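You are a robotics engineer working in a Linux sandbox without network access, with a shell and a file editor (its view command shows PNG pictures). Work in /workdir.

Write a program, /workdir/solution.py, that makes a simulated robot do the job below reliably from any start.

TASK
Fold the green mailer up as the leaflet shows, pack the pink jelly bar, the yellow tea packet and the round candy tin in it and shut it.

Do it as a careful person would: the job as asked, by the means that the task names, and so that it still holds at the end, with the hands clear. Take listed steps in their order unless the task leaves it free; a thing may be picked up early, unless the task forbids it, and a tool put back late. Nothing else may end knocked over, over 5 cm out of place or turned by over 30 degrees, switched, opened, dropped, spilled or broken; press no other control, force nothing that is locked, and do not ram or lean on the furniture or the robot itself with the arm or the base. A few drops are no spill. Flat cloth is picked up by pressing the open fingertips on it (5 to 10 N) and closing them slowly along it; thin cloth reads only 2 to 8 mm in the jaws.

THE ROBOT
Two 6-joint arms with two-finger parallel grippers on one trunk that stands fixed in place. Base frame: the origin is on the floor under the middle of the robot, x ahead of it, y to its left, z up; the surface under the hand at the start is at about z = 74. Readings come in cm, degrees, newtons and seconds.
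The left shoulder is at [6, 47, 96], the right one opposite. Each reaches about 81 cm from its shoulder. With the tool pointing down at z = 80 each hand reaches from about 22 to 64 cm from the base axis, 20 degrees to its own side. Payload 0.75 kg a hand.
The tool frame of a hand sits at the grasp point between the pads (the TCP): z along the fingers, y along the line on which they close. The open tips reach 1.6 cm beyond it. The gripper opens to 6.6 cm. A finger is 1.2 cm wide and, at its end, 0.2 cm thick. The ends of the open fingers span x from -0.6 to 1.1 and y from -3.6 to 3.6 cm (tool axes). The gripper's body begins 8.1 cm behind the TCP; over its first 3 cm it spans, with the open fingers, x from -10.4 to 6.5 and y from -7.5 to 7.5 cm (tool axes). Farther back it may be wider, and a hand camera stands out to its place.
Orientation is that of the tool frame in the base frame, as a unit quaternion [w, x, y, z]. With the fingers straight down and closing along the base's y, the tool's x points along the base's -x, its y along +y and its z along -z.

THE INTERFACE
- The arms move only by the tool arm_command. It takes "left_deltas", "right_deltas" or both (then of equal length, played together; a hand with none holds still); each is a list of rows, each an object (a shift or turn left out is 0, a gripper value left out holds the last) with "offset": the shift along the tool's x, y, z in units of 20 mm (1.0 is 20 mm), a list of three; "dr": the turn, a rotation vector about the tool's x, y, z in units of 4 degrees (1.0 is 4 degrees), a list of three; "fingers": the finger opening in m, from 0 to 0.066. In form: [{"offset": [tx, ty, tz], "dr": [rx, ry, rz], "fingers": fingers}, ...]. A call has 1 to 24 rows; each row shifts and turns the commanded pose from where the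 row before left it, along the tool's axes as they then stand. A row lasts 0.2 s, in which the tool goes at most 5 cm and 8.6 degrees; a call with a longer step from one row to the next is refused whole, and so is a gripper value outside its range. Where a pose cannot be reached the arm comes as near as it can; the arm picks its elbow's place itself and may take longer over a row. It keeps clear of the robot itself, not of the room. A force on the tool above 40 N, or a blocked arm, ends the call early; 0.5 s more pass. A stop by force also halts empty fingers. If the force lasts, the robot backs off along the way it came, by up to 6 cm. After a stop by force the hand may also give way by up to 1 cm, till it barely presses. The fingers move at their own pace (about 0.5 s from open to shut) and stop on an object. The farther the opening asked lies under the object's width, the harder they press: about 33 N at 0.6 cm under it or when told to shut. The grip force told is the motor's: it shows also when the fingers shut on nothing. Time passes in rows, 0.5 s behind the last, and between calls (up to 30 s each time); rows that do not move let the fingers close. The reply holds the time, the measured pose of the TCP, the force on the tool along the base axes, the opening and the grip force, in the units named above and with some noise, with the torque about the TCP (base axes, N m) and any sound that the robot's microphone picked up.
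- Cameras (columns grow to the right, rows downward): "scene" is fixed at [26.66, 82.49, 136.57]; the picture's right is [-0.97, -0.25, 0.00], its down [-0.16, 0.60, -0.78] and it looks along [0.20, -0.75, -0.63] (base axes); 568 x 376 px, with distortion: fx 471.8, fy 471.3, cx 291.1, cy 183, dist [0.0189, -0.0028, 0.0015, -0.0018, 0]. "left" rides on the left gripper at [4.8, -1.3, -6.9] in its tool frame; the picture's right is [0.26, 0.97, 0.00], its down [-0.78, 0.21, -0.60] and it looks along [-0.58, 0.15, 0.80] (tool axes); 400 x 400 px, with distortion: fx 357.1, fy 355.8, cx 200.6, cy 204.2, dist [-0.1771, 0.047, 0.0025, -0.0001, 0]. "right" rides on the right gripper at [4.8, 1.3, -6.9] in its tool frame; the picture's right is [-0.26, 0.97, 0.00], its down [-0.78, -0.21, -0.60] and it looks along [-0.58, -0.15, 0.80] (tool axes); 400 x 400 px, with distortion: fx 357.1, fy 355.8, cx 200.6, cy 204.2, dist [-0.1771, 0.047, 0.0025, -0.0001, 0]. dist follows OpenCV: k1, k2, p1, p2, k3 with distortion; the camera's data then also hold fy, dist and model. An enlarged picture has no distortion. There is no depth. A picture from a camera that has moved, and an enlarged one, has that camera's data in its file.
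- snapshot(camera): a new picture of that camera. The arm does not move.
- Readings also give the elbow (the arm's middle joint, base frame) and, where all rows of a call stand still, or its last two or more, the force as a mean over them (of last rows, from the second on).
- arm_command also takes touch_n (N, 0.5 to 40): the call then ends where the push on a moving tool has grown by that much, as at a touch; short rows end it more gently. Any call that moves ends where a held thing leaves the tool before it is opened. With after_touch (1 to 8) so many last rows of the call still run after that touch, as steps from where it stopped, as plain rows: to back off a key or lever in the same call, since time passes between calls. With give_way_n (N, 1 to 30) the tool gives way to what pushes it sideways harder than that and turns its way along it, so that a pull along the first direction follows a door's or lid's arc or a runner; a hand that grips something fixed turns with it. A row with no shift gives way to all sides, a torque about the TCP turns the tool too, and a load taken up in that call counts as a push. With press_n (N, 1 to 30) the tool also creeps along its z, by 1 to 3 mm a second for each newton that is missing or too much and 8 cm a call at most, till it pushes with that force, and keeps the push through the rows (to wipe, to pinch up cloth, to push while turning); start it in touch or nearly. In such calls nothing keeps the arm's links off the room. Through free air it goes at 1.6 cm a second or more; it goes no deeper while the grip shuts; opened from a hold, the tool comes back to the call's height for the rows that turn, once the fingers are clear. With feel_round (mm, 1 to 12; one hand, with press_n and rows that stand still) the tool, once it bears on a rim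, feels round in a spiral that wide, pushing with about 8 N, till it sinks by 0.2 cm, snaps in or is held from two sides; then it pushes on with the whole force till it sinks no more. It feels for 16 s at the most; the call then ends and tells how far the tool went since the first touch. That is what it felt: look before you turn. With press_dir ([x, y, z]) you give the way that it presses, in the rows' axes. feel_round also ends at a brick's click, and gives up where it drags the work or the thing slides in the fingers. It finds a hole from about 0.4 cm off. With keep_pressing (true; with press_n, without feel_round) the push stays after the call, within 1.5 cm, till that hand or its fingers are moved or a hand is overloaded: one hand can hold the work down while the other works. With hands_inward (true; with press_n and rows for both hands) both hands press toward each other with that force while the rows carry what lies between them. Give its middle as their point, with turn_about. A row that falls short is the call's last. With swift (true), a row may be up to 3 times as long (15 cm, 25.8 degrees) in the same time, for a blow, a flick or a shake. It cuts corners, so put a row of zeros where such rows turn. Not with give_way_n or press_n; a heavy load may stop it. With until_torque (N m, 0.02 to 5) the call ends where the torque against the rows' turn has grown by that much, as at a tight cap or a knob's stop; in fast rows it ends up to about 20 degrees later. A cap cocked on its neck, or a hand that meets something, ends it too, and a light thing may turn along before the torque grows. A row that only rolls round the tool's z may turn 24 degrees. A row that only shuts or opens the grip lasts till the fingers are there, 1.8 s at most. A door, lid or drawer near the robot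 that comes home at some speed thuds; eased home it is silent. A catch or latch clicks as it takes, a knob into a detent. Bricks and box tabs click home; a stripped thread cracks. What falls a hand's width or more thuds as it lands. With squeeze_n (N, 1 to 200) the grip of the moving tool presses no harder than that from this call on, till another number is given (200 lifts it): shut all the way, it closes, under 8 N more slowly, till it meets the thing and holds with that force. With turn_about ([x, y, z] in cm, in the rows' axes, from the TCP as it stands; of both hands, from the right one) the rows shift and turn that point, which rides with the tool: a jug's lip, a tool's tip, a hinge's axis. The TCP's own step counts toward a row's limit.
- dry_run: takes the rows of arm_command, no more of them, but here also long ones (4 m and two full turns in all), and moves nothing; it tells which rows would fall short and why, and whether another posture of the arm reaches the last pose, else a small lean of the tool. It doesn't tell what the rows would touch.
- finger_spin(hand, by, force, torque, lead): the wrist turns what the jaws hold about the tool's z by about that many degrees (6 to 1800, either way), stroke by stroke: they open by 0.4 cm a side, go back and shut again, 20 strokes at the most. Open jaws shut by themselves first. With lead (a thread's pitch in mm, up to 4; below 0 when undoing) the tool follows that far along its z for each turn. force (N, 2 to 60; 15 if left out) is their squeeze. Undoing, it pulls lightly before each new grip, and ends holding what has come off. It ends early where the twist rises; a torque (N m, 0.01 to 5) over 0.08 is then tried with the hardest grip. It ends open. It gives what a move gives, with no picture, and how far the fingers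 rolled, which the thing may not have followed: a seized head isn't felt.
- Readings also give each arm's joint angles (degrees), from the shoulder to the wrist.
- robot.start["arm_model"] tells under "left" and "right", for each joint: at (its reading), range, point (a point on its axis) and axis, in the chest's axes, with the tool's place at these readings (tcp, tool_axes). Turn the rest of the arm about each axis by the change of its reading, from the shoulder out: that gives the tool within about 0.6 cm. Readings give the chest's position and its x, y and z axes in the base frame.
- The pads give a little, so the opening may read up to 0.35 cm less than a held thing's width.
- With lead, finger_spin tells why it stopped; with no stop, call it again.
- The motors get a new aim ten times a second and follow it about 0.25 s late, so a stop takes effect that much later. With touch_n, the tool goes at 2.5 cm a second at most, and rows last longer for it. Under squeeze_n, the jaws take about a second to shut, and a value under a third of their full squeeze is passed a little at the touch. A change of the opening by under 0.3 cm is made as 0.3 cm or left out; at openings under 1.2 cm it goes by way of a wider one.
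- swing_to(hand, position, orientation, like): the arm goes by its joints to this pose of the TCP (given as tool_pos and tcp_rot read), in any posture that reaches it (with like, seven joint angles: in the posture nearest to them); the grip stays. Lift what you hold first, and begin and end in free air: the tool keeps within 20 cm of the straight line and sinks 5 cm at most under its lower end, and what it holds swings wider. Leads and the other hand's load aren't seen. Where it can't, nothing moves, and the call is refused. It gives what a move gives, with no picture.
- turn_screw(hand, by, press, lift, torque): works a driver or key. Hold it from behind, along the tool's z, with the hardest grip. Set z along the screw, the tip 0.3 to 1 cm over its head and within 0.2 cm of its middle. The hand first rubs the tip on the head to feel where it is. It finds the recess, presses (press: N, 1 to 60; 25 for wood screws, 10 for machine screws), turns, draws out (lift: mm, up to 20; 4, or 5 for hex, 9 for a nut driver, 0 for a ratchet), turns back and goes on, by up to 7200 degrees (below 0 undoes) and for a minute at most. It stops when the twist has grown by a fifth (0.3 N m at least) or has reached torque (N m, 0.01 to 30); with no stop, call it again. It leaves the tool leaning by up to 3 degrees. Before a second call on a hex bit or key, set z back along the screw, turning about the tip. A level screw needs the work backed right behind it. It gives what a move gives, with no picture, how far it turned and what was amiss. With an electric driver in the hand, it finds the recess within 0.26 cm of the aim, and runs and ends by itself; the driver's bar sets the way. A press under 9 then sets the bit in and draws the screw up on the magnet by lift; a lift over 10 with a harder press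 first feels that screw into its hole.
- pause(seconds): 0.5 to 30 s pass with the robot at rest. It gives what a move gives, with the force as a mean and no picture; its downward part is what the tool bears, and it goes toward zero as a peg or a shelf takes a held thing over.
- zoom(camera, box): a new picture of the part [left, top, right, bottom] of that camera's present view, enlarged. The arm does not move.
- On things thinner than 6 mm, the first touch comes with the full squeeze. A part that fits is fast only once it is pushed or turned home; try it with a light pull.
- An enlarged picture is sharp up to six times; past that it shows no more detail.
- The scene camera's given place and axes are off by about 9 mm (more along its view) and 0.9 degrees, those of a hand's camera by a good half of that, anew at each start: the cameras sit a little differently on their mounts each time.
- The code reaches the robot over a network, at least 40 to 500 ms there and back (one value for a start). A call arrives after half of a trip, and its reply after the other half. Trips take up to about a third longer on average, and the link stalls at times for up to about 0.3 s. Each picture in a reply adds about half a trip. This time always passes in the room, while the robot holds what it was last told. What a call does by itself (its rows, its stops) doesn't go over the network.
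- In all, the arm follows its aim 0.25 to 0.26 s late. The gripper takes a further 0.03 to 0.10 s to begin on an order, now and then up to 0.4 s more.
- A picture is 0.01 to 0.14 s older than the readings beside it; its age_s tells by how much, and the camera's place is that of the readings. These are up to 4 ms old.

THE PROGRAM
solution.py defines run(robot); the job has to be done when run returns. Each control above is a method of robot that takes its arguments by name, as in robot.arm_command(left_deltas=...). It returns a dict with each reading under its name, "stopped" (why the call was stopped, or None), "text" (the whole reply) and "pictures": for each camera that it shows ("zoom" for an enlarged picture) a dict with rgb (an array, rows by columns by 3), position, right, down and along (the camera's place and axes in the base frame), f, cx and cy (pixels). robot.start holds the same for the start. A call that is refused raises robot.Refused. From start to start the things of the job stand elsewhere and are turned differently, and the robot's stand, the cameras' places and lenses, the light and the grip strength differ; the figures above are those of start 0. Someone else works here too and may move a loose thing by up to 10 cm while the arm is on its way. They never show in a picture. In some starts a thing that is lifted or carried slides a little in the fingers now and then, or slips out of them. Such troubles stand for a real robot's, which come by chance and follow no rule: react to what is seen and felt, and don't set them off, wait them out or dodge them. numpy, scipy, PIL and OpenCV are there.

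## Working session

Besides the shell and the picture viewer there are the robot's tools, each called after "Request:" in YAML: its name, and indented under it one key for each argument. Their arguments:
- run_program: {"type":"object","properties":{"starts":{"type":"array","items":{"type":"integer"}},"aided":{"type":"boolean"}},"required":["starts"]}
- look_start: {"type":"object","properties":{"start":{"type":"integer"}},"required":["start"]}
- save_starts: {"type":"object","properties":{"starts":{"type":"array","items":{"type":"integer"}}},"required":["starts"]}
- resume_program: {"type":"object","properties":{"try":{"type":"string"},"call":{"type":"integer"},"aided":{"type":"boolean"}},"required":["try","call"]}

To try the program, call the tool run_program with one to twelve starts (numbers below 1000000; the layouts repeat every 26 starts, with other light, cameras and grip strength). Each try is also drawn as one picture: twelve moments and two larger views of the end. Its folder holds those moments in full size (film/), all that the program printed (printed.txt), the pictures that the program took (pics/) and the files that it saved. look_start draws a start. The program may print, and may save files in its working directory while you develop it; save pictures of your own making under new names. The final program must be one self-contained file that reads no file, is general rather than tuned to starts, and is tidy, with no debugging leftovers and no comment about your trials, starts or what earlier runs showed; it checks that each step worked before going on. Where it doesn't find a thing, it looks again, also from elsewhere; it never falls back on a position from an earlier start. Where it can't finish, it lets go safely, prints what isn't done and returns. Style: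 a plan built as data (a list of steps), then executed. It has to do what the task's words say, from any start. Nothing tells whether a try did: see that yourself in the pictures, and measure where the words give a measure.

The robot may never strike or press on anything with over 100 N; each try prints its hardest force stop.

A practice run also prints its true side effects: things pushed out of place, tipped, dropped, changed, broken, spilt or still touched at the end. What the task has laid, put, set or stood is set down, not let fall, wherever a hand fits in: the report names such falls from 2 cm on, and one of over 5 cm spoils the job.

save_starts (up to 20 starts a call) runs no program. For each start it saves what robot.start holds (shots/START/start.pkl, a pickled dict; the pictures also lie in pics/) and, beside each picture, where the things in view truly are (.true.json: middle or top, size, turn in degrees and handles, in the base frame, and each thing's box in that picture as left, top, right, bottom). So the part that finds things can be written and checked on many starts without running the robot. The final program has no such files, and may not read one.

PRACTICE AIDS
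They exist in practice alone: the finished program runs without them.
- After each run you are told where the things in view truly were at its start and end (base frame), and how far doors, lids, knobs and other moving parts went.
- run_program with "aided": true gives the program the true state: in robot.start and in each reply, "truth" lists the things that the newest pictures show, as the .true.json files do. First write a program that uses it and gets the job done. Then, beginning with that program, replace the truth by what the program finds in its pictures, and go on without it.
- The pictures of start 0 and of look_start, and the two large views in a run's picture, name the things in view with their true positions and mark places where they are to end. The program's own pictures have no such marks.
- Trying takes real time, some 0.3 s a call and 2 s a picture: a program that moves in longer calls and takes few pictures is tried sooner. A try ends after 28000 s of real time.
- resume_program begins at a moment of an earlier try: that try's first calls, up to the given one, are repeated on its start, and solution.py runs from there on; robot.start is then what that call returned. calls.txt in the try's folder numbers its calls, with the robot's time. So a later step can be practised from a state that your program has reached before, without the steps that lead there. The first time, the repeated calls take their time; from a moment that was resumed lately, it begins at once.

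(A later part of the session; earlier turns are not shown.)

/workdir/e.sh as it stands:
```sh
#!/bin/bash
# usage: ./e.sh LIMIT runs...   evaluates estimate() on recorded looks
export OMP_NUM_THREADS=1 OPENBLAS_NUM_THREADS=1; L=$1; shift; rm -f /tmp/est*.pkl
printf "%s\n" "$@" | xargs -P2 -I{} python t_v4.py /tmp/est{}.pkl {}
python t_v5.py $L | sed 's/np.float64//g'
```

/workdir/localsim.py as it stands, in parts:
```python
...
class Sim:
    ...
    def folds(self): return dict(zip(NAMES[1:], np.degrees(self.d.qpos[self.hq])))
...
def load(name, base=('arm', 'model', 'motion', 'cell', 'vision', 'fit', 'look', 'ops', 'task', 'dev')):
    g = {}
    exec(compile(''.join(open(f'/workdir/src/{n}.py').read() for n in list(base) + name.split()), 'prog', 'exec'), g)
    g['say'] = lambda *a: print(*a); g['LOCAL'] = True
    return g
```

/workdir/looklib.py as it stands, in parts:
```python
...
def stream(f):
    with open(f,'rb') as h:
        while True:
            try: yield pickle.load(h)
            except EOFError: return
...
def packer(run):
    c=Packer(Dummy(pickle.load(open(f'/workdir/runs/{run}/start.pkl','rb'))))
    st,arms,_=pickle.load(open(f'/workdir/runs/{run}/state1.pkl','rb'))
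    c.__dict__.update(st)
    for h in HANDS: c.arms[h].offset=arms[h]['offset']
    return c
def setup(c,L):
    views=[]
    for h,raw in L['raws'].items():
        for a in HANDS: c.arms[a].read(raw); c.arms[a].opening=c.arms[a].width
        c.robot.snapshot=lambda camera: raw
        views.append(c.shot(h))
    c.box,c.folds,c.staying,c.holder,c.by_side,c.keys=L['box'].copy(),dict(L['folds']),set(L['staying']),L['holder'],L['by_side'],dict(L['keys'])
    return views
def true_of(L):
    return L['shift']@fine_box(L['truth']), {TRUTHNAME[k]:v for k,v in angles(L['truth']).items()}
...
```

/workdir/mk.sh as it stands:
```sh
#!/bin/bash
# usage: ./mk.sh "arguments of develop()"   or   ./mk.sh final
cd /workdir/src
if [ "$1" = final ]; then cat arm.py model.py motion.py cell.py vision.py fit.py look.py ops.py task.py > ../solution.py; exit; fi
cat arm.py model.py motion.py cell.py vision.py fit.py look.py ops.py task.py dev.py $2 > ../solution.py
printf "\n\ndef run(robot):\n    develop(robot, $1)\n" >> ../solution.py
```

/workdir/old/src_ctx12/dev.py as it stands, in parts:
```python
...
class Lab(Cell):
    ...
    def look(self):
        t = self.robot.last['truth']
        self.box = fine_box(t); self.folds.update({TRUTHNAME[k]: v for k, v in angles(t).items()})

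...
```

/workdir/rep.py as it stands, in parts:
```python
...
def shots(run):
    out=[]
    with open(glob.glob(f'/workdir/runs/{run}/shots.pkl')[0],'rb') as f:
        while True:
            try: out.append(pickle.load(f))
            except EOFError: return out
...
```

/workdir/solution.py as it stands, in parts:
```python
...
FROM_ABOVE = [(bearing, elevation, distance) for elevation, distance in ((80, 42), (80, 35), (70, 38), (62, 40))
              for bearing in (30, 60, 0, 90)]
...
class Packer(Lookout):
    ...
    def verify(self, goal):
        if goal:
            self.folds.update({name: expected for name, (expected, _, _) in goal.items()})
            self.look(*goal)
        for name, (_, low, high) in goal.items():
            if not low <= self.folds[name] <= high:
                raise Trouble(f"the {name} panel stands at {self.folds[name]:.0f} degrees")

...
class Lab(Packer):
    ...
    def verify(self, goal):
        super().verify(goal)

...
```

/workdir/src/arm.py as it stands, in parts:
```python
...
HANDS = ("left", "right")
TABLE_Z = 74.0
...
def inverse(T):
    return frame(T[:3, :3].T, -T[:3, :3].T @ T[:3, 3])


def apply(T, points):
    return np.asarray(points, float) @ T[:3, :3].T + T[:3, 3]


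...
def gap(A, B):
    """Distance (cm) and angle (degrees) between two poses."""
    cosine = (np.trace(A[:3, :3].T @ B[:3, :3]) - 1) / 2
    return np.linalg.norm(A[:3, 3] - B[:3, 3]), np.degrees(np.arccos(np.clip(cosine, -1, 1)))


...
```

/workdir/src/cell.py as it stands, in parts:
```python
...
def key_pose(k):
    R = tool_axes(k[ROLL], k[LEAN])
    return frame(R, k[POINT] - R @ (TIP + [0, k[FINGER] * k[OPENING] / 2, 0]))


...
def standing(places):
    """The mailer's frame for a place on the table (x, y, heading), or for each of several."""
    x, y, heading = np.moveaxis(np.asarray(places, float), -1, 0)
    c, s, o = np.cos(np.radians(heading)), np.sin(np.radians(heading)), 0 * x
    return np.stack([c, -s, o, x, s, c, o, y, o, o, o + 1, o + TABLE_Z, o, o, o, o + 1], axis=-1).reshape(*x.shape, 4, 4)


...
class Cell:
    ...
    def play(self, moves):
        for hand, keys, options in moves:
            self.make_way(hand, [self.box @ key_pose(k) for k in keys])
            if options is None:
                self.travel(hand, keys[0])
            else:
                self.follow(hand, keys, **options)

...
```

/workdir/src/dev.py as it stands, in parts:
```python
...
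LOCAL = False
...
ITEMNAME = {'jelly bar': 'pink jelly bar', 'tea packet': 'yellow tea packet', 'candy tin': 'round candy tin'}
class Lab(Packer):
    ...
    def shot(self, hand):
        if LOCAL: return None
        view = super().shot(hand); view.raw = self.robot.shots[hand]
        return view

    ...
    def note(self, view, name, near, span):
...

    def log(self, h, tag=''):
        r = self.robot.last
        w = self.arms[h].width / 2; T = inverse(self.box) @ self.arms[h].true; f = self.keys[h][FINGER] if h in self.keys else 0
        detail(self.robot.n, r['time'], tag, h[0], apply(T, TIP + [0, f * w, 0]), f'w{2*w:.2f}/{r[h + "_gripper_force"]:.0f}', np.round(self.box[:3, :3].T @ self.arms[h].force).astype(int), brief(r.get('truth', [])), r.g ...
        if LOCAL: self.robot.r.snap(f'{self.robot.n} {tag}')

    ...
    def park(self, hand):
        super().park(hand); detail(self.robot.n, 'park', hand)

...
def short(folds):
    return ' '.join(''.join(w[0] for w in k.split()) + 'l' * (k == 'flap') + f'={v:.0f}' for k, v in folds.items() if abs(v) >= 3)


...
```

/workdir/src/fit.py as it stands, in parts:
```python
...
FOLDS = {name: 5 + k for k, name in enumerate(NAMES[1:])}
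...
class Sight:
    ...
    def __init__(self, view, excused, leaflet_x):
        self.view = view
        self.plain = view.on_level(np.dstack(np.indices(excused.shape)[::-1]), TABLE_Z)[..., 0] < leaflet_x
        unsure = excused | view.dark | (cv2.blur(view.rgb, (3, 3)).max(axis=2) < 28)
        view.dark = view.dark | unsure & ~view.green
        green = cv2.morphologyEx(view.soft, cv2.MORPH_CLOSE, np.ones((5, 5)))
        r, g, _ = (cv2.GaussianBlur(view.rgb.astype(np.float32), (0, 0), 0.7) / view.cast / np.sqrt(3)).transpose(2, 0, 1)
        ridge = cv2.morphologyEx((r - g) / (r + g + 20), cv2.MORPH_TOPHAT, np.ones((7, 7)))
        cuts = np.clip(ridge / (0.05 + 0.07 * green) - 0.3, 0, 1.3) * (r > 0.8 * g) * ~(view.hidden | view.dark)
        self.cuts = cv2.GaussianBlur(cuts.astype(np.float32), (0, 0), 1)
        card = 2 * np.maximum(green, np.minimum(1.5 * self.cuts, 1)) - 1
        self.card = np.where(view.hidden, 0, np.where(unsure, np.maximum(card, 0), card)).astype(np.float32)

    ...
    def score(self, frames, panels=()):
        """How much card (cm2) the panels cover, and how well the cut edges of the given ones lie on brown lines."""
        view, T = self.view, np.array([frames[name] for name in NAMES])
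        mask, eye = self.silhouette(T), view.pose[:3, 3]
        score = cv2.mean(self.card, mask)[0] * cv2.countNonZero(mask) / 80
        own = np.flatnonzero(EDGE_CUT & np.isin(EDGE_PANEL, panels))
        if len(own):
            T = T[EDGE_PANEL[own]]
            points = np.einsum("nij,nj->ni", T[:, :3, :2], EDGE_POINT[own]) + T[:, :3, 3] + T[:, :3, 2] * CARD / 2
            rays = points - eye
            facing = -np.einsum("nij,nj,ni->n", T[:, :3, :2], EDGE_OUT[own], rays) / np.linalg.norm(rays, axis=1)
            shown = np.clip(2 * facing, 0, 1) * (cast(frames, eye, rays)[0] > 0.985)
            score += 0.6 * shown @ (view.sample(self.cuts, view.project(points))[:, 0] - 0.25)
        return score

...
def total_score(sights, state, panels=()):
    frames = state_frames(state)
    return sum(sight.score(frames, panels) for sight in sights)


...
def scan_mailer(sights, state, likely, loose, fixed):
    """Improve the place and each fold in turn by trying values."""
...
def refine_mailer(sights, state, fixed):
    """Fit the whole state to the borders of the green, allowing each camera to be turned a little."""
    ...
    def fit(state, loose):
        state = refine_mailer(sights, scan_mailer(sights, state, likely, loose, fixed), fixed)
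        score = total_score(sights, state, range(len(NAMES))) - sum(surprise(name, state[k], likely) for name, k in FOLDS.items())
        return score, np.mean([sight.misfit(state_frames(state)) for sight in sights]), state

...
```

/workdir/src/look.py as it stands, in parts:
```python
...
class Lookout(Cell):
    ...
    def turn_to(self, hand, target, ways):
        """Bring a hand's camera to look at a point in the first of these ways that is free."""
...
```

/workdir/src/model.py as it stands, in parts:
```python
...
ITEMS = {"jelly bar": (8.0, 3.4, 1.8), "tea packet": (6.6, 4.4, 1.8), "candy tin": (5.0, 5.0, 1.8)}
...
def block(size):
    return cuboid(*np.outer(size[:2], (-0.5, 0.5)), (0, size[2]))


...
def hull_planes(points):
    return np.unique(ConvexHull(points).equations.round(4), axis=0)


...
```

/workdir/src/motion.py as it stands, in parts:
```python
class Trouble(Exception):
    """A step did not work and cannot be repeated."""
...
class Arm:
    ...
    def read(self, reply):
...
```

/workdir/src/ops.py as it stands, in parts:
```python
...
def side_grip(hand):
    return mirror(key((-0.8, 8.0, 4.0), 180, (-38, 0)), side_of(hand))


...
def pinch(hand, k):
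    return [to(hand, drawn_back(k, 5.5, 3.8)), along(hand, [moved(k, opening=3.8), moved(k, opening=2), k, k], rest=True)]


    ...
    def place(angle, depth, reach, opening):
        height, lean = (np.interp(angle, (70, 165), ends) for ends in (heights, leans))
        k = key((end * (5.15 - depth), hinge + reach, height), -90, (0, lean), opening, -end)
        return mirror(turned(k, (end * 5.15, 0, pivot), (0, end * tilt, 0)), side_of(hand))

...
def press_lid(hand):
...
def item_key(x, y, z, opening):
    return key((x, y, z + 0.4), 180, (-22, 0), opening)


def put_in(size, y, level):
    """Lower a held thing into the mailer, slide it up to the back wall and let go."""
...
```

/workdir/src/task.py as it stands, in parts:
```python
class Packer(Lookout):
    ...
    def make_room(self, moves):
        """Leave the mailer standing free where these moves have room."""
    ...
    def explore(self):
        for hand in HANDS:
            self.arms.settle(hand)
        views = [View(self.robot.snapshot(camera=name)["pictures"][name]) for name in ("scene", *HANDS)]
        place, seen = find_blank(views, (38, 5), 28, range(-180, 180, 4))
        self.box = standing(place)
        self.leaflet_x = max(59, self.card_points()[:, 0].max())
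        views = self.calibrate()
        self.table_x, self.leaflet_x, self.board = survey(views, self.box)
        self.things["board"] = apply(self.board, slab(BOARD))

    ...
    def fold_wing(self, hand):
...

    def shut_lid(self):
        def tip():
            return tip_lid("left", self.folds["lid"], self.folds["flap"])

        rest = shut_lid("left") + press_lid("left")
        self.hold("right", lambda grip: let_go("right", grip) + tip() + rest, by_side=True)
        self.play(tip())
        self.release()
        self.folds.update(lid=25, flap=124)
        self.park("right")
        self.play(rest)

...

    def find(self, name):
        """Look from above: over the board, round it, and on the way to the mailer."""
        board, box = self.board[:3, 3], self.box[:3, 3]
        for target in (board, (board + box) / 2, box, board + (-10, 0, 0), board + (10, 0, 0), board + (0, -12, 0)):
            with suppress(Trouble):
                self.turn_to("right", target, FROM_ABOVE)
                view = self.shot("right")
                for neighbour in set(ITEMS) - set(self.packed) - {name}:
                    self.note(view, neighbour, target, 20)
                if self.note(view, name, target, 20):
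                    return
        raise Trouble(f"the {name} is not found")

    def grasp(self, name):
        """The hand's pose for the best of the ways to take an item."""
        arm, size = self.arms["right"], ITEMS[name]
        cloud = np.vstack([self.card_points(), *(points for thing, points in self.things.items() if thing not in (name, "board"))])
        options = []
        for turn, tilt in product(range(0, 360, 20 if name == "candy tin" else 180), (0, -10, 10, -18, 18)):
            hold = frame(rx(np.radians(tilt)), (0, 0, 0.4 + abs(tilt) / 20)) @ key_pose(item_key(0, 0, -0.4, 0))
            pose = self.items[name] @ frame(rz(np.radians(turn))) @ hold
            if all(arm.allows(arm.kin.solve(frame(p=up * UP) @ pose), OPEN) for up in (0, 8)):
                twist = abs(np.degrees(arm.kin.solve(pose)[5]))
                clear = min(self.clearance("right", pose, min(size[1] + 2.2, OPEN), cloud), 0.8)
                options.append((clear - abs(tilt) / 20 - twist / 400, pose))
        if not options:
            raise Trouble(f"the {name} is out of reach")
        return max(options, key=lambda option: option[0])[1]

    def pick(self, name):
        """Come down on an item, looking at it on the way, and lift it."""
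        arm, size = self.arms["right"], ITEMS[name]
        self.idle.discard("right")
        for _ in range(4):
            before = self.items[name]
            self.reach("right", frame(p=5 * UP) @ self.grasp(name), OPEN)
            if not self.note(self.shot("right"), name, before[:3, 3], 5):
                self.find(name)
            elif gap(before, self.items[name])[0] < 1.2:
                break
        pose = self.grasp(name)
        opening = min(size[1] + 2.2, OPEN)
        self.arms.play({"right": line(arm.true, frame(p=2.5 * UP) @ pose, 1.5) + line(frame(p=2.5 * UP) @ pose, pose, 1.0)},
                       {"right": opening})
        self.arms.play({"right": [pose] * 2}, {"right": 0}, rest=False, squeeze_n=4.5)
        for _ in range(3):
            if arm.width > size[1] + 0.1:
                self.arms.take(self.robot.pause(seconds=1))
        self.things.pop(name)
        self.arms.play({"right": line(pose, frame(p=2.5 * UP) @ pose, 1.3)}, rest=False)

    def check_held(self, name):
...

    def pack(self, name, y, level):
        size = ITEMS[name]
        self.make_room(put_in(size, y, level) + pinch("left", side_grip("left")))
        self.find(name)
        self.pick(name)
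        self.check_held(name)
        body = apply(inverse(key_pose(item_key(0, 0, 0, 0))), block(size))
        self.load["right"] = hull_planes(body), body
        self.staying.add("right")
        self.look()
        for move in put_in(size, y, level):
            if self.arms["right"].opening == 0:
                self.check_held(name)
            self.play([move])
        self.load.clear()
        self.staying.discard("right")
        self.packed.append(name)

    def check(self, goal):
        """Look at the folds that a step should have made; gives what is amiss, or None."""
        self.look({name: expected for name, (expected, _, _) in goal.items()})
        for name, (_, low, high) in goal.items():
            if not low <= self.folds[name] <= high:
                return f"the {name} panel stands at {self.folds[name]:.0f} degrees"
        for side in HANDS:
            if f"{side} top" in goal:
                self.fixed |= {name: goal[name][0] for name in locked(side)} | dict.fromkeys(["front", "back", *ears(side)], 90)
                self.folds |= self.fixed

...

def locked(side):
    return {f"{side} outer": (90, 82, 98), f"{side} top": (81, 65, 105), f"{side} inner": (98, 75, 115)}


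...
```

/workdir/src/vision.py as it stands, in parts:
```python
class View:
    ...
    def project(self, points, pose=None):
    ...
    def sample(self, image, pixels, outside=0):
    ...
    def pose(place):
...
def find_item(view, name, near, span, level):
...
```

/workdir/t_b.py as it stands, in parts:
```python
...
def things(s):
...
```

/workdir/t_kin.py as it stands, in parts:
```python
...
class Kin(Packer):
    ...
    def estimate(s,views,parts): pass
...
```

```bash
cd /workdir; python - <<'E'
p='src/fit.py'; s=open(p).read()
s=s.replace('''        card = 2 * np.maximum(green''','''        self.cut_evidence = ((self.cuts - 0.2) * ~(view.hidden | view.dark)).astype(np.float32)
        card = 2 * np.maximum(green''')
s=s.replace("(view.sample(self.cuts, view.project(points))[:, 0] - 0.25)","view.sample(self.cut_evidence, view.project(points))[:, 0]")
open(p,'w').write(s)
E
cat > t_v10.py <<'E'
exec(open('looklib.py').read())
run,k=sys.argv[1],int(sys.argv[2])
c=packer(run); L=list(stream(f'runs/{run}/looks.pkl'))[k]; views=setup(c,L); s=list(map(c.sight,views)); B,f=true_of(L)
after=np.r_[c.place(),0,0,list(c.folds.values())]; before=after.copy()
for p,v in zip(L['parts'],sys.argv[3:]): before[FOLDS[p]]=float(v)
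likely=np.linspace(after,before,3)
for st in likely:
    a=scan_mailer(s,st,likely,L['parts'],{}); b=refine_mailer(s,a,{})
    for x in (a,b): print(x[:5].round(1),short(dict(zip(FOLDS,x[5:]))),round(total_score(s,x),1),round(total_score(s,x,range(17)),1))
print(short(f))
E
python t_v10.py 061_start22 19 0; python t_v10.py 061_start7 20 25 0 0
```

```text
[38.8 12.5 -5.1  0.   0. ] f=75 b=83 fl=-4 lfe=87 lbe=83 lw=11 rfe=97 rbe=100 ro=25 397.7 417.4
[38.7 12.8 -5.1 -0.1 -0.1] f=77 b=82 lfe=88 lbe=87 lw=11 rfe=94 rbe=95 ro=26 400.1 431.3
[38.8 12.5 -5.1  0.   0. ] f=75 b=83 fl=-4 lfe=87 lbe=83 lw=11 rfe=97 rbe=100 ro=24 397.6 417.3
[38.7 12.7 -5.1 -0.1 -0.1] f=77 b=82 lfe=88 lbe=87 lw=11 rfe=94 rbe=95 ro=26 400.1 431.3
[38.8 12.5 -5.1  0.   0. ] f=75 b=83 fl=-4 lfe=87 lbe=83 lw=11 rfe=97 rbe=100 ro=25 397.7 417.4
[38.7 12.8 -5.1 -0.1 -0.1] f=77 b=82 lfe=88 lbe=87 lw=11 rfe=94 rbe=95 ro=26 400.1 431.3
f=77 lfe=91 lbe=92 rfe=90 b=82 rbe=91 ro=25 lw=11
[39.8  7.9 -3.8  0.   0. ] f=93 b=88 l=-5 fl=7 lfe=89 lbe=89 lw=11 rfe=89 rbe=90 ro=90 rt=82 ri=96 258.6 261.8
[40.3  7.8 -4.   0.2 -0.6] f=89 b=89 lfe=89 lbe=89 lw=11 rfe=89 rbe=90 ro=89 rt=82 ri=96 263.9 274.9
[40.1  7.9 -4.2  0.   0. ] f=91 b=88 fl=-4 lfe=89 lbe=89 lw=11 rfe=90 rbe=90 rw=-5 ro=90 rt=41 ri=48 262.4 269.3
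[40.3  7.8 -4.   0.3 -0.3] f=89 b=89 lfe=89 lbe=89 lw=11 rfe=90 rbe=90 ro=89 rt=41 ri=48 264.4 275.2
[39.8  7.9 -3.8  0.   0. ] f=93 b=88 l=-5 fl=7 lfe=89 lbe=89 lw=11 rfe=89 rbe=90 ro=90 rt=82 258.6 261.8
[40.3  7.8 -4.   0.2 -0.6] f=89 b=89 lfe=89 lbe=89 lw=11 rfe=89 rbe=90 ro=89 rt=82 263.9 274.8
f=88 lfe=88 lbe=91 b=89 rfe=89 ri=98 rt=81 ro=90 rbe=89
```

```bash
cd /workdir; python - <<'E'
p='src/task.py'; s=open(p).read()
s=s.replace('''def locked(side):
    return {f"{side} outer": (90, 82, 98), f"{side} top": (81, 65, 105), f"{side} inner": (98, 75, 115)}''','''def locked(side):
    """A side wall that has not locked springs back, so its outer panel tells."""
    return {f"{side} outer": (90, 83, 98), f"{side} top": (81, -10, 125), f"{side} inner": (98, -10, 135)}''')
open(p,'w').write(s)
E
python - <<'E'
exec(open('/workdir/looklib.py').read())
for run,n,s in (('061_start0',11,'left'),('060_start6',8,'right'),('061_start21',8,'right')):
    for L in stream(f'/workdir/runs/{run}/looks.pkl'):
        if L['number']==n: f=true_of(L)[1]; print([round(f.get(f'{s} {p}',-99)) for p in ('outer','top','inner')],end='')
    print()
E
./e.sh 1.5 061_start7 061_start22 061_start14 061_start21 061_start0 061_start17 | grep -v "| all"; grep -n "ITEM\|TROUBLE\|STOP" runs/061_start14/detail.txt | tail -14 | cut -c1-170; grep -h "^  !" runs/061*/log.txt | cut -c1-140 | sed 's/^  ! [0-9]* //' | sort | uniq -c | sort -rn | head -30
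```

```text
[19, -99, -99][-99, 43, 1][49, -99, -99][-99, 53, 1][49, -99, 1][-99, 57, 4][49, -99, 4]
[25, -99, -99][52, -99, 72][51, 34, 72][51, -99, 72][51, 34, 72][51, -99, 72][51, -99, 72][51, 34, 72][51, -99, 72]

236 cpu 1.12 mean [ 0.02 -0.06 -0.02] p50/90/99 [[0.05 0.17 0.3 ]
 [0.08 0.24 0.52]
 [0.23 0.55 0.82]] misfit [0.   0.24 1.85]
1:0 16 s 6 r [ 0.1 -0.   0.2] m0 [0] lbe=88>88/-29
1:0 29 s 11 l [-0.1 -0.8  0.4] m0 [1]
1:0 30 s 11 lr lo lt li [0.  0.1 0. ] m2 [0] lt=43>41/53
1:0 31 s 11 l [ 0.  -0.   0.3] m0 [0] lfe=90>114/89
1:14 14 s 4 lr b [0.  0.  0.1] m3 [0] rbe=0>-14/-32
1:14 15 s 5 r [-0.  -0.  -0.1] m0 [0] lbe=-3>-2/-32
1:14 29 s 8 r ro rt ri [-0.   0.   0.1] m0 [0] ri=96>0/98
1:14 36 s 11 l lo lt li [-0.  -0.2  0.6] m0 [1] lt=82>42/80
1:17 16 s 4 lr b [  6.   -0.6 -20.8] m127 [0] b=138>138/80
1:22 28 s 11 l lo lt li [-0.3 -0.4 -0.2] m0 [1] li=96>48/97 lt=82>41/82
1:7 20 s 8 r ro rt ri [-0.1  0.2 -0. ] m0 [0] ri=96>48/98 rt=82>41/81
272:367 ITEM tea packet (array([ 38.31, -23.66,  74.9 ]), 72) [([37.4, -24.0, 75.8], 71.0)]
273:367 ITEM jelly bar (array([ 45.46, -26.  ,  74.9 ]), 71) [([44.5, -26.6, 75.8], 71.0)]
274:370 ITEM jelly bar (array([ 45.25, -26.35,  74.9 ]), 71) [([44.5, -26.6, 75.8], 71.0)]
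282:383 ITEM candy tin (array([ 53.3, -29. ,  74.9]), 0) [([52.5, -29.4, 75.8], 71.0)]
283:383 ITEM tea packet (array([ 38.39, -23.59,  74.9 ]), 71) [([37.4, -24.0, 75.8], 71.0)]
284:386 ITEM tea packet (array([ 38.11, -23.84,  74.9 ]), 70) [([37.4, -24.0, 75.8], 71.0)]
292:399 ITEM candy tin False [([52.4, -29.4, 75.8], 71.0)]
293:401 ITEM candy tin False [([52.4, -29.4, 75.8], 71.0)]
294:403 ITEM candy tin False [([52.4, -29.4, 75.8], 71.0)]
295:405 ITEM candy tin (array([ 53.3, -29.1,  74.9]), 0) [([52.4, -29.4, 75.8], 71.0)]
296:407 ITEM candy tin (array([ 53.4, -29. ,  74.9]), 0) [([52.4, -29.4, 75.8], 71.0)]
299:TROUBLE Trouble('the candy tin is not in the hand')
302:422 ITEM candy tin (array([ 53. , -29.3,  74.9]), 0) [([52.1, -29.6, 75.8], 67.0)]
303:424 ITEM candy tin (array([ 53.1, -29.3,  74.9]), 0) [([52.1, -29.6, 75.8], 67.0)]
      7 Stopped('stopped in row 2 (right hand): the force on the tool passed its limit at 40 N (the readings are from after the stop); the co
      4 Trouble('the right hand does not reach') ['fold_ears', 'grip', 'make_room']
      4 Trouble('the right hand does not reach') ['crease_back', 'play', 'travel']
      4 Stopped('stopped in row 2 (right hand): the force on the tool passed its limit at 40 N (the readings are from after the stop); the c
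      3 Trouble('the left hand does not reach') ['fold_ears', 'grip', 'make_room']
      2 Trouble('the right front ear panel stands at 24 degrees') ['verify', 'verify']
      2 Trouble('the lid panel stands at 4 degrees') ['verify', 'verify']
      2 Trouble('the lid panel stands at 3 degrees') ['verify', 'verify']
      2 Stopped('stopped in row 7 (left hand): the force on the tool passed its limit at 40 N (the readings are from after the stop) (hand o
      1 Trouble('the right hand does not reach') ['start_front', 'flick', 'play']
      1 Trouble('the right front ear panel stands at 23 degrees') ['verify', 'verify']
      1 Trouble('the right front ear panel stands at 20 degrees') ['verify', 'verify']
      1 Trouble('the front panel stands at 7 degrees') ['verify', 'verify']
      1 Trouble('the front panel stands at 3 degrees') ['verify', 'verify']
      1 Trouble('the candy tin is not in the hand') ['pack', 'check_held']
      1 Stopped('stopped in row 8 (left hand): the force on the tool passed its limit at 40 N (the readings are from after the stop); the co
      1 Stopped('stopped in row 8 (left hand): the force on the tool passed its limit at 40 N (the readings are from after the stop) (hand o
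      1 Stopped('a hand fell short') ['fold_ears', 'grip', 'take']
      1 Stopped('a hand fell short') ['fold_ears', 'grip', 'make_room']
```

```bash
cd /workdir; python - <<'E'
p='src/task.py'; s=open(p).read()
s=s.replace('''        rest = shut_lid("left") + press_lid("left")
''','''        for hand in HANDS:
            if self.folds[hand + " wing"] < 82:
                self.fold_wing(hand)
                self.look({hand + " wing": 92})
        rest = shut_lid("left") + press_lid("left")
''')
old=s[s.index('    def find(self'):s.index('    def grasp')]
new='''    def find(self, name):
        """Look from above: over the board, on the way to the mailer, and round them; says whether the item is seen."""
        board, box = self.board[:3, 3], self.box[:3, 3]
        round_board = [board + shift for shift in ((-10, 0, 0), (10, 0, 0), (0, -12, 0))]
        for target, first in product((board, (board + box) / 2, box, *round_board), (0, 5)):
            with suppress(Trouble):
                self.turn_to("right", target, FROM_ABOVE[first:])
                view = self.shot("right")
                for neighbour in set(ITEMS) - set(self.packed) - {name}:
                    self.note(view, neighbour, target, 20)
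                if self.note(view, name, target, 20):
                    return True
        return False

'''
s=s.replace(old,new)
s=s.replace('''            if not self.note(self.shot("right"), name, before[:3, 3], 5):
                self.find(name)
            elif gap(before, self.items[name])[0] < 1.2:
                break
''','''            if self.note(self.shot("right"), name, before[:3, 3], 5):
                if gap(before, self.items[name])[0] < 1.2:
                    break
            elif not self.find(name):
                raise Trouble(f"the {name} is gone")
''')
s=s.replace("rest=False, squeeze_n=4.5)",'rest=False, squeeze_n=10 if name == "candy tin" else 4.5)')
old=s[s.index('    def pack(self'):s.index('    def check(self')]
new='''    def carry_in(self, name, y, level):
        size = ITEMS[name]
        self.pick(name)
        self.check_held(name)
        body = apply(inverse(key_pose(item_key(0, 0, 0, 0))), block(size))
        self.load["right"] = hull_planes(body), body
        self.staying.add("right")
        self.look()
        for move in put_in(size, y, level):
            if self.arms["right"].opening == 0:
                self.check_held(name)
            self.play([move])
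        self.load.clear()
        self.staying.discard("right")

    def inside(self, pose):
        return pose is not None and np.all(np.abs(apply(inverse(self.box), pose[:3, 3])[:2]) < (3.2, 6.2))

    def seen_inside(self, name, level):
        self.turn_to("right", self.box[:3, 3], FROM_ABOVE)
        return self.inside(find_item(self.shot("right"), name, self.box[:3, 3], 8, TABLE_Z + level))

    def pack(self, name, y, level):
        if name not in self.packed:
            self.make_room(put_in(ITEMS[name], y, level) + pinch("left", side_grip("left")))
            if not self.find(name):
                raise Trouble(f"the {name} is not found")
            if not self.inside(self.items[name]):
                self.carry_in(name, y, level)
            self.packed.append(name)
        if not self.seen_inside(name, level) and self.find(name) and not self.inside(self.items[name]):
            self.packed.remove(name)
            raise Trouble(f"the {name} lies outside the mailer")
        self.things.pop(name, None)

'''
s=s.replace(old,new)
s=s.replace('''        self.box = standing(place)
        self.leaflet_x = max(59''','''        if seen < 300:
            for hand in HANDS:
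                self.park(hand)
            raise Trouble("the flat mailer is not found")
        self.box = standing(place)
        self.leaflet_x = max(59''')
open(p,'w').write(s)
p='src/dev.py'; s=open(p).read()
s=s.replace('''    def log(self, h''','''    def seen_inside(self, name, level):
        if LOCAL: return True
        seen = super().seen_inside(name, level)
        t = [t for t in self.robot.last.get('truth', []) if t['name'] == ITEMNAME[name]]
        with open('inside.pkl', 'ab') as f: pickle.dump((self.robot.n, name, level, self.box, self.robot.shots['right'], t), f)
        B = inverse(self.box) @ self.shift
        (detail if seen else say)(self.robot.n, 'INSIDE', name, seen, [(apply(B, x['centre']), round(x['yaw'] - self.place()[2]), x.get('tilt')) for x in t])
        return seen

    def log(self, h''')
open(p,'w').write(s)
E
grep -n "leaflet_x = None" src/cell.py; cat t_kin.py | head -70
```

```text
"""Kinematic dry run of the whole plan: python t_kin.py [layouts...]"""
import sys,pickle,time,os
from devlib import *
import devlib as D
from t_b import things
KNOWN=pickle.load(open('known.pkl','rb')) if os.path.exists('known.pkl') else {}
class Stub:
    class Refused(Exception): pass
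    def __init__(s,lay): s.start=pickle.load(open(f'shots/{lay}/start.pkl','rb'))
    def pause(s,seconds): return None
class KArms(Arms):
    def take(s,r): pass
    def settle(s,hand): pass
    def play(s,paths,openings=None,pushes=None,rest=True,free=False,**o):
        n=max(map(len,paths.values())); s.c.sim+=0.2*n+0.9+0.6*rest; s.text+='click'
        for k in range(n):
            for h,path in paths.items():
                a=s.arm[h]; q=a.solve(path[min(k,len(path)-1)])
                if q is None: raise Trouble(f'{h} does not reach')
                d=np.degrees(q); g=list(np.atleast_1d((openings or {}).get(h,a.opening))); w=g[min(k,len(g)-1)]
                if not off_body(h,a.kin.pose(q),w): raise Trouble(f'{h} keep-out')
                if d[1]>70 or abs(d[3])>175 or abs(d[5])>175 or d[4]>126: raise Stopped(f'{h} limit {d.round()}')
                if np.abs(d-np.degrees(a.q))[[3,5]].max()>(200 if free else 50) or (d[4]<5 and not free): raise Stopped(f'{h} singular {d.round()}')
                a.q=q; a.pose=a.kin.pose(q); a.opening=w; a.width=max(w,s.c.held if h=='right' else 0)
            if k%2==0 or k==n-1:
                l=s.arm['left']; dist=s.c.hand_gap()
                if dist<s.c.near[0]: s.c.near=(dist,s.c.number)
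class Kin(Packer):
    def __init__(s,lay,rng):
        super().__init__(Stub(lay)); s.arms=KArms(s.robot); s.arms.c=s; s.lay=lay; s.sim=100; s.near=(9,0); s.notes=[]; s.held=0; s.rng=rng; s.number=0
    def hand_gap(s):
        best=9
        for h in HANDS:
            a=s.arms[h]; loc=apply(inverse(a.true),s.arm_points(other(h))); loc=loc[(np.abs(loc-[-2.5,0,-9])<[13,11,14]).all(axis=1)]
            if len(loc): best=min(best,*[(loc@p[:,:3].T+p[:,3]).max(axis=1).min() for p in hand_shape(h,round(a.opening))[0]])
        return best
    def explore(s):
        s.T=t=things(s.lay); m=t['green mailer']; b=t.get('preserves board') or t['pink jelly bar']
        s.box=standing((*m['centre'][:2],m['yaw']+90)); x=s.card_points()[:,0]
        s.board=standing((*b['centre'][:2],b['yaw'])); s.table_x,s.leaflet_x=KNOWN.get(s.lay,(x.min(),max(59,x.max())))
        for h in HANDS: s.arms[h].offset=np.radians(s.rng.normal(0,1,6)*[.7,.2,.3,2.5,.7,2.5])
        s.things['board']=apply(s.board,slab(BOARD))
        for h in HANDS: s.reach(h,s.tour(h,11)[-1],OPEN)
    def shot(s,h): s.sim+=.3
    def estimate(s,views,parts): pass
    def check_grip(s): pass
    def check_held(s,name): pass
    def note(s,view,name,near,span):
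        t=s.T.get(ITEMNAME[name])
        if t is None: t={'centre':s.board[:3,3]+[0,0,1.8],'yaw':0}
        s.items[name]=frame(rz(np.radians(t['yaw'])),(*t['centre'][:2],t['centre'][2]-0.9)); s.things[name]=apply(s.items[name],slab(ITEMS[name])); return True
    def drag(s,place,*a):
        super().drag(place,*a); s.notes.append(f'{s.number}d' if s.holder else f's{len(a[0])}')
        if not s.holder: s.box=standing(s.place()+s.rng.normal(0,1,3)*[.3,.3,2])
    def spot(s,moves,*a):
        p,r=super().spot(moves,*a); s.last_room=r
        return p,r
    why=Lab.why
    def play(s,moves):
        r=s.room(moves) if moves else 9
        if r<-0.1 and (s.low is None or r<s.low[1]): s.low=(s.number,round(r,1),s.why(s.place(),moves,0))
        super().play(moves)
    def take(s,h,k,*a):
        super().take(h,k,*a); s.notes.append('t'); s.box=standing(s.place()+s.rng.normal(0,1,3)*[.2,.2,.7])
def dry(lay,last=99,seed=0):
    c=Kin(lay,np.random.default_rng(seed)); out=[]; t0=time.process_time()
    for c.number,(words,step,args,goal) in enumerate(PLAN[:last+1]):
        c.low=None
        for c.attempt in range(3):
            try:
```

```bash
cd /workdir; sed -n 70,100p t_kin.py; grep -h "^found" runs/061*/log.txt | cut -c1-60; ls runs | grep 061 | tr '\n' ' '; cat s.sh
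```

```text
            try:
                getattr(c,step.__name__)(*args); c.verify(goal); break
            except Trouble as e:
                out.append(f'!{c.number}:{str(e)[:44]}@{[f.name for f in traceback.extract_tb(e.__traceback__)][1:4][-2:]}'.replace("'",'').replace('the ',''))
                c.let_all_go()
        else: out.append('FAILED'); break
        if c.low: out.append(f'{c.number}:{c.low[1]}({c.low[2]})')
    print(lay,f'sim{c.sim:.0f} cpu{time.process_time()-t0:.0f} gap{c.near[0]:.1f}@{c.near[1]}',''.join(n for n in c.notes if n[0]=='s'),f"d{sum(n[-1]=='d' for n in c.notes)} t{c.notes.count('t')}",' '.join(dict.fromkeys(out)),flush=True)
    return c
if __name__=='__main__':
    last=int(os.environ.get('LAST',99))
    for lay in map(int,sys.argv[1:] or range(26)): dry(lay%26,last,lay)
found [44.85 20.71 12.22] 26.25 71.0 [ 45.  -13.5] [ 0.8 -0.
found [32.62  6.33 -9.5 ] 21.25 59.5 [ 41.  -23.5] [-0.2  0.
found [37.18 11.41  9.59] 21.25 63.5 [ 46.5 -27. ] [-0.5  0.
found [32.51 20.82 26.46] 21.25 62.0 [39.5 -9.5] [ 0.5  0.2 
found [38.58 12.27 22.7 ] 20.75 64.0 [ 41. -23.] [-1.3  0.4 
found [ 29.36   8.91 -32.71] 20.25 59.5 [ 36.5 -19.5] [ 0.6 
found [37.29 21.54 10.37] 26.25 66.5 [50. -9.] [-1.1 -0.   0
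found [38.57 15.63 11.63] 21.25 64.5 [ 43.5 -19. ] [-1.2  0.
found [32.32  3.14 -7.74] 17.25 60.0 [ 38.5 -23.5] [ 0.   0.
found [38.82  9.97 32.45] 26.25 67.0 [ 44.  -21.5] [-0.2  0.
061_start0 061_start1 061_start14 061_start17 061_start21 061_start22 061_start3 061_start4 061_start6 061_start7 #!/bin/bash
# s.sh RUN [width]: troubles and retries of each start
for d in /workdir/runs/$1*; do echo "## ${d##*/} $(grep -c '^[0-9]' $d/log.txt) steps $(grep '^[0-9]' $d/log.txt | tail -1 | grep -o 't=.*cpu=[0-9]*')"; grep -v -E '^(miss|found|end)| x1 ' $d/log.txt | sed "s/Stopped('stopped in row \([0-9]*\) (\(.\)[a-z]* hand): the force on the tool passed.*n[o]* \[/40N \2 row \1 [/; s/Trouble(//; s/'//g; s/ t=.*cpu=[0-9]*//; s/the //g; s/, play, follow//; s/\[verify, verify\]//; s/  */ /g" | cut -c1-${2:-130}; done
```

```bash
cd /workdir; python - <<'E'
s=open('t_kin.py').read()
s=s.replace("def estimate(s,views,parts): pass","def estimate(s,views,expected): s.folds|=expected; return 0\n    def seen_inside(s,name,level): s.turn_to('right',s.box[:3,3],FROM_ABOVE); return True").replace("c.verify(goal)","goal and c.check(goal)")
open('t_kin.py','w').write(s)
E
cat > known.py <<'E'
import pickle,glob,re
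K=pickle.load(open('known.pkl','rb'))
for f in sorted(glob.glob('runs/0[6-9]*/log.txt')+glob.glob('runs/1*/log.txt')):
    m=re.search(r'found \[.*?\] (\S+) (\S+)',open(f).read())
    if m: K[int(f.split('start')[1].split('/')[0])%26]=float(m[1]),float(m[2])
pickle.dump(K,open('known.pkl','wb')); print(sorted(K))
E
python known.py; sed -i 's/\[verify, verify\]/\\[check\\]/' s.sh; export OMP_NUM_THREADS=1 OPENBLAS_NUM_THREADS=1; timeout 200 python t_kin.py 6 && ./mk.sh "" && python -m pyflakes solution.py 2>/dev/null | head; cp -r src old/src_062; (for k in $(seq 0 25); do echo $k; done | xargs -P1 -I{} timeout 300 python t_kin.py {} > kin.txt 2>&1 &)
```

```text
[0, 1, 3, 4, 6, 7, 14, 17, 21, 22]
6 sim897 cpu24 gap0.3@8 s2s2 d10 t7 
```

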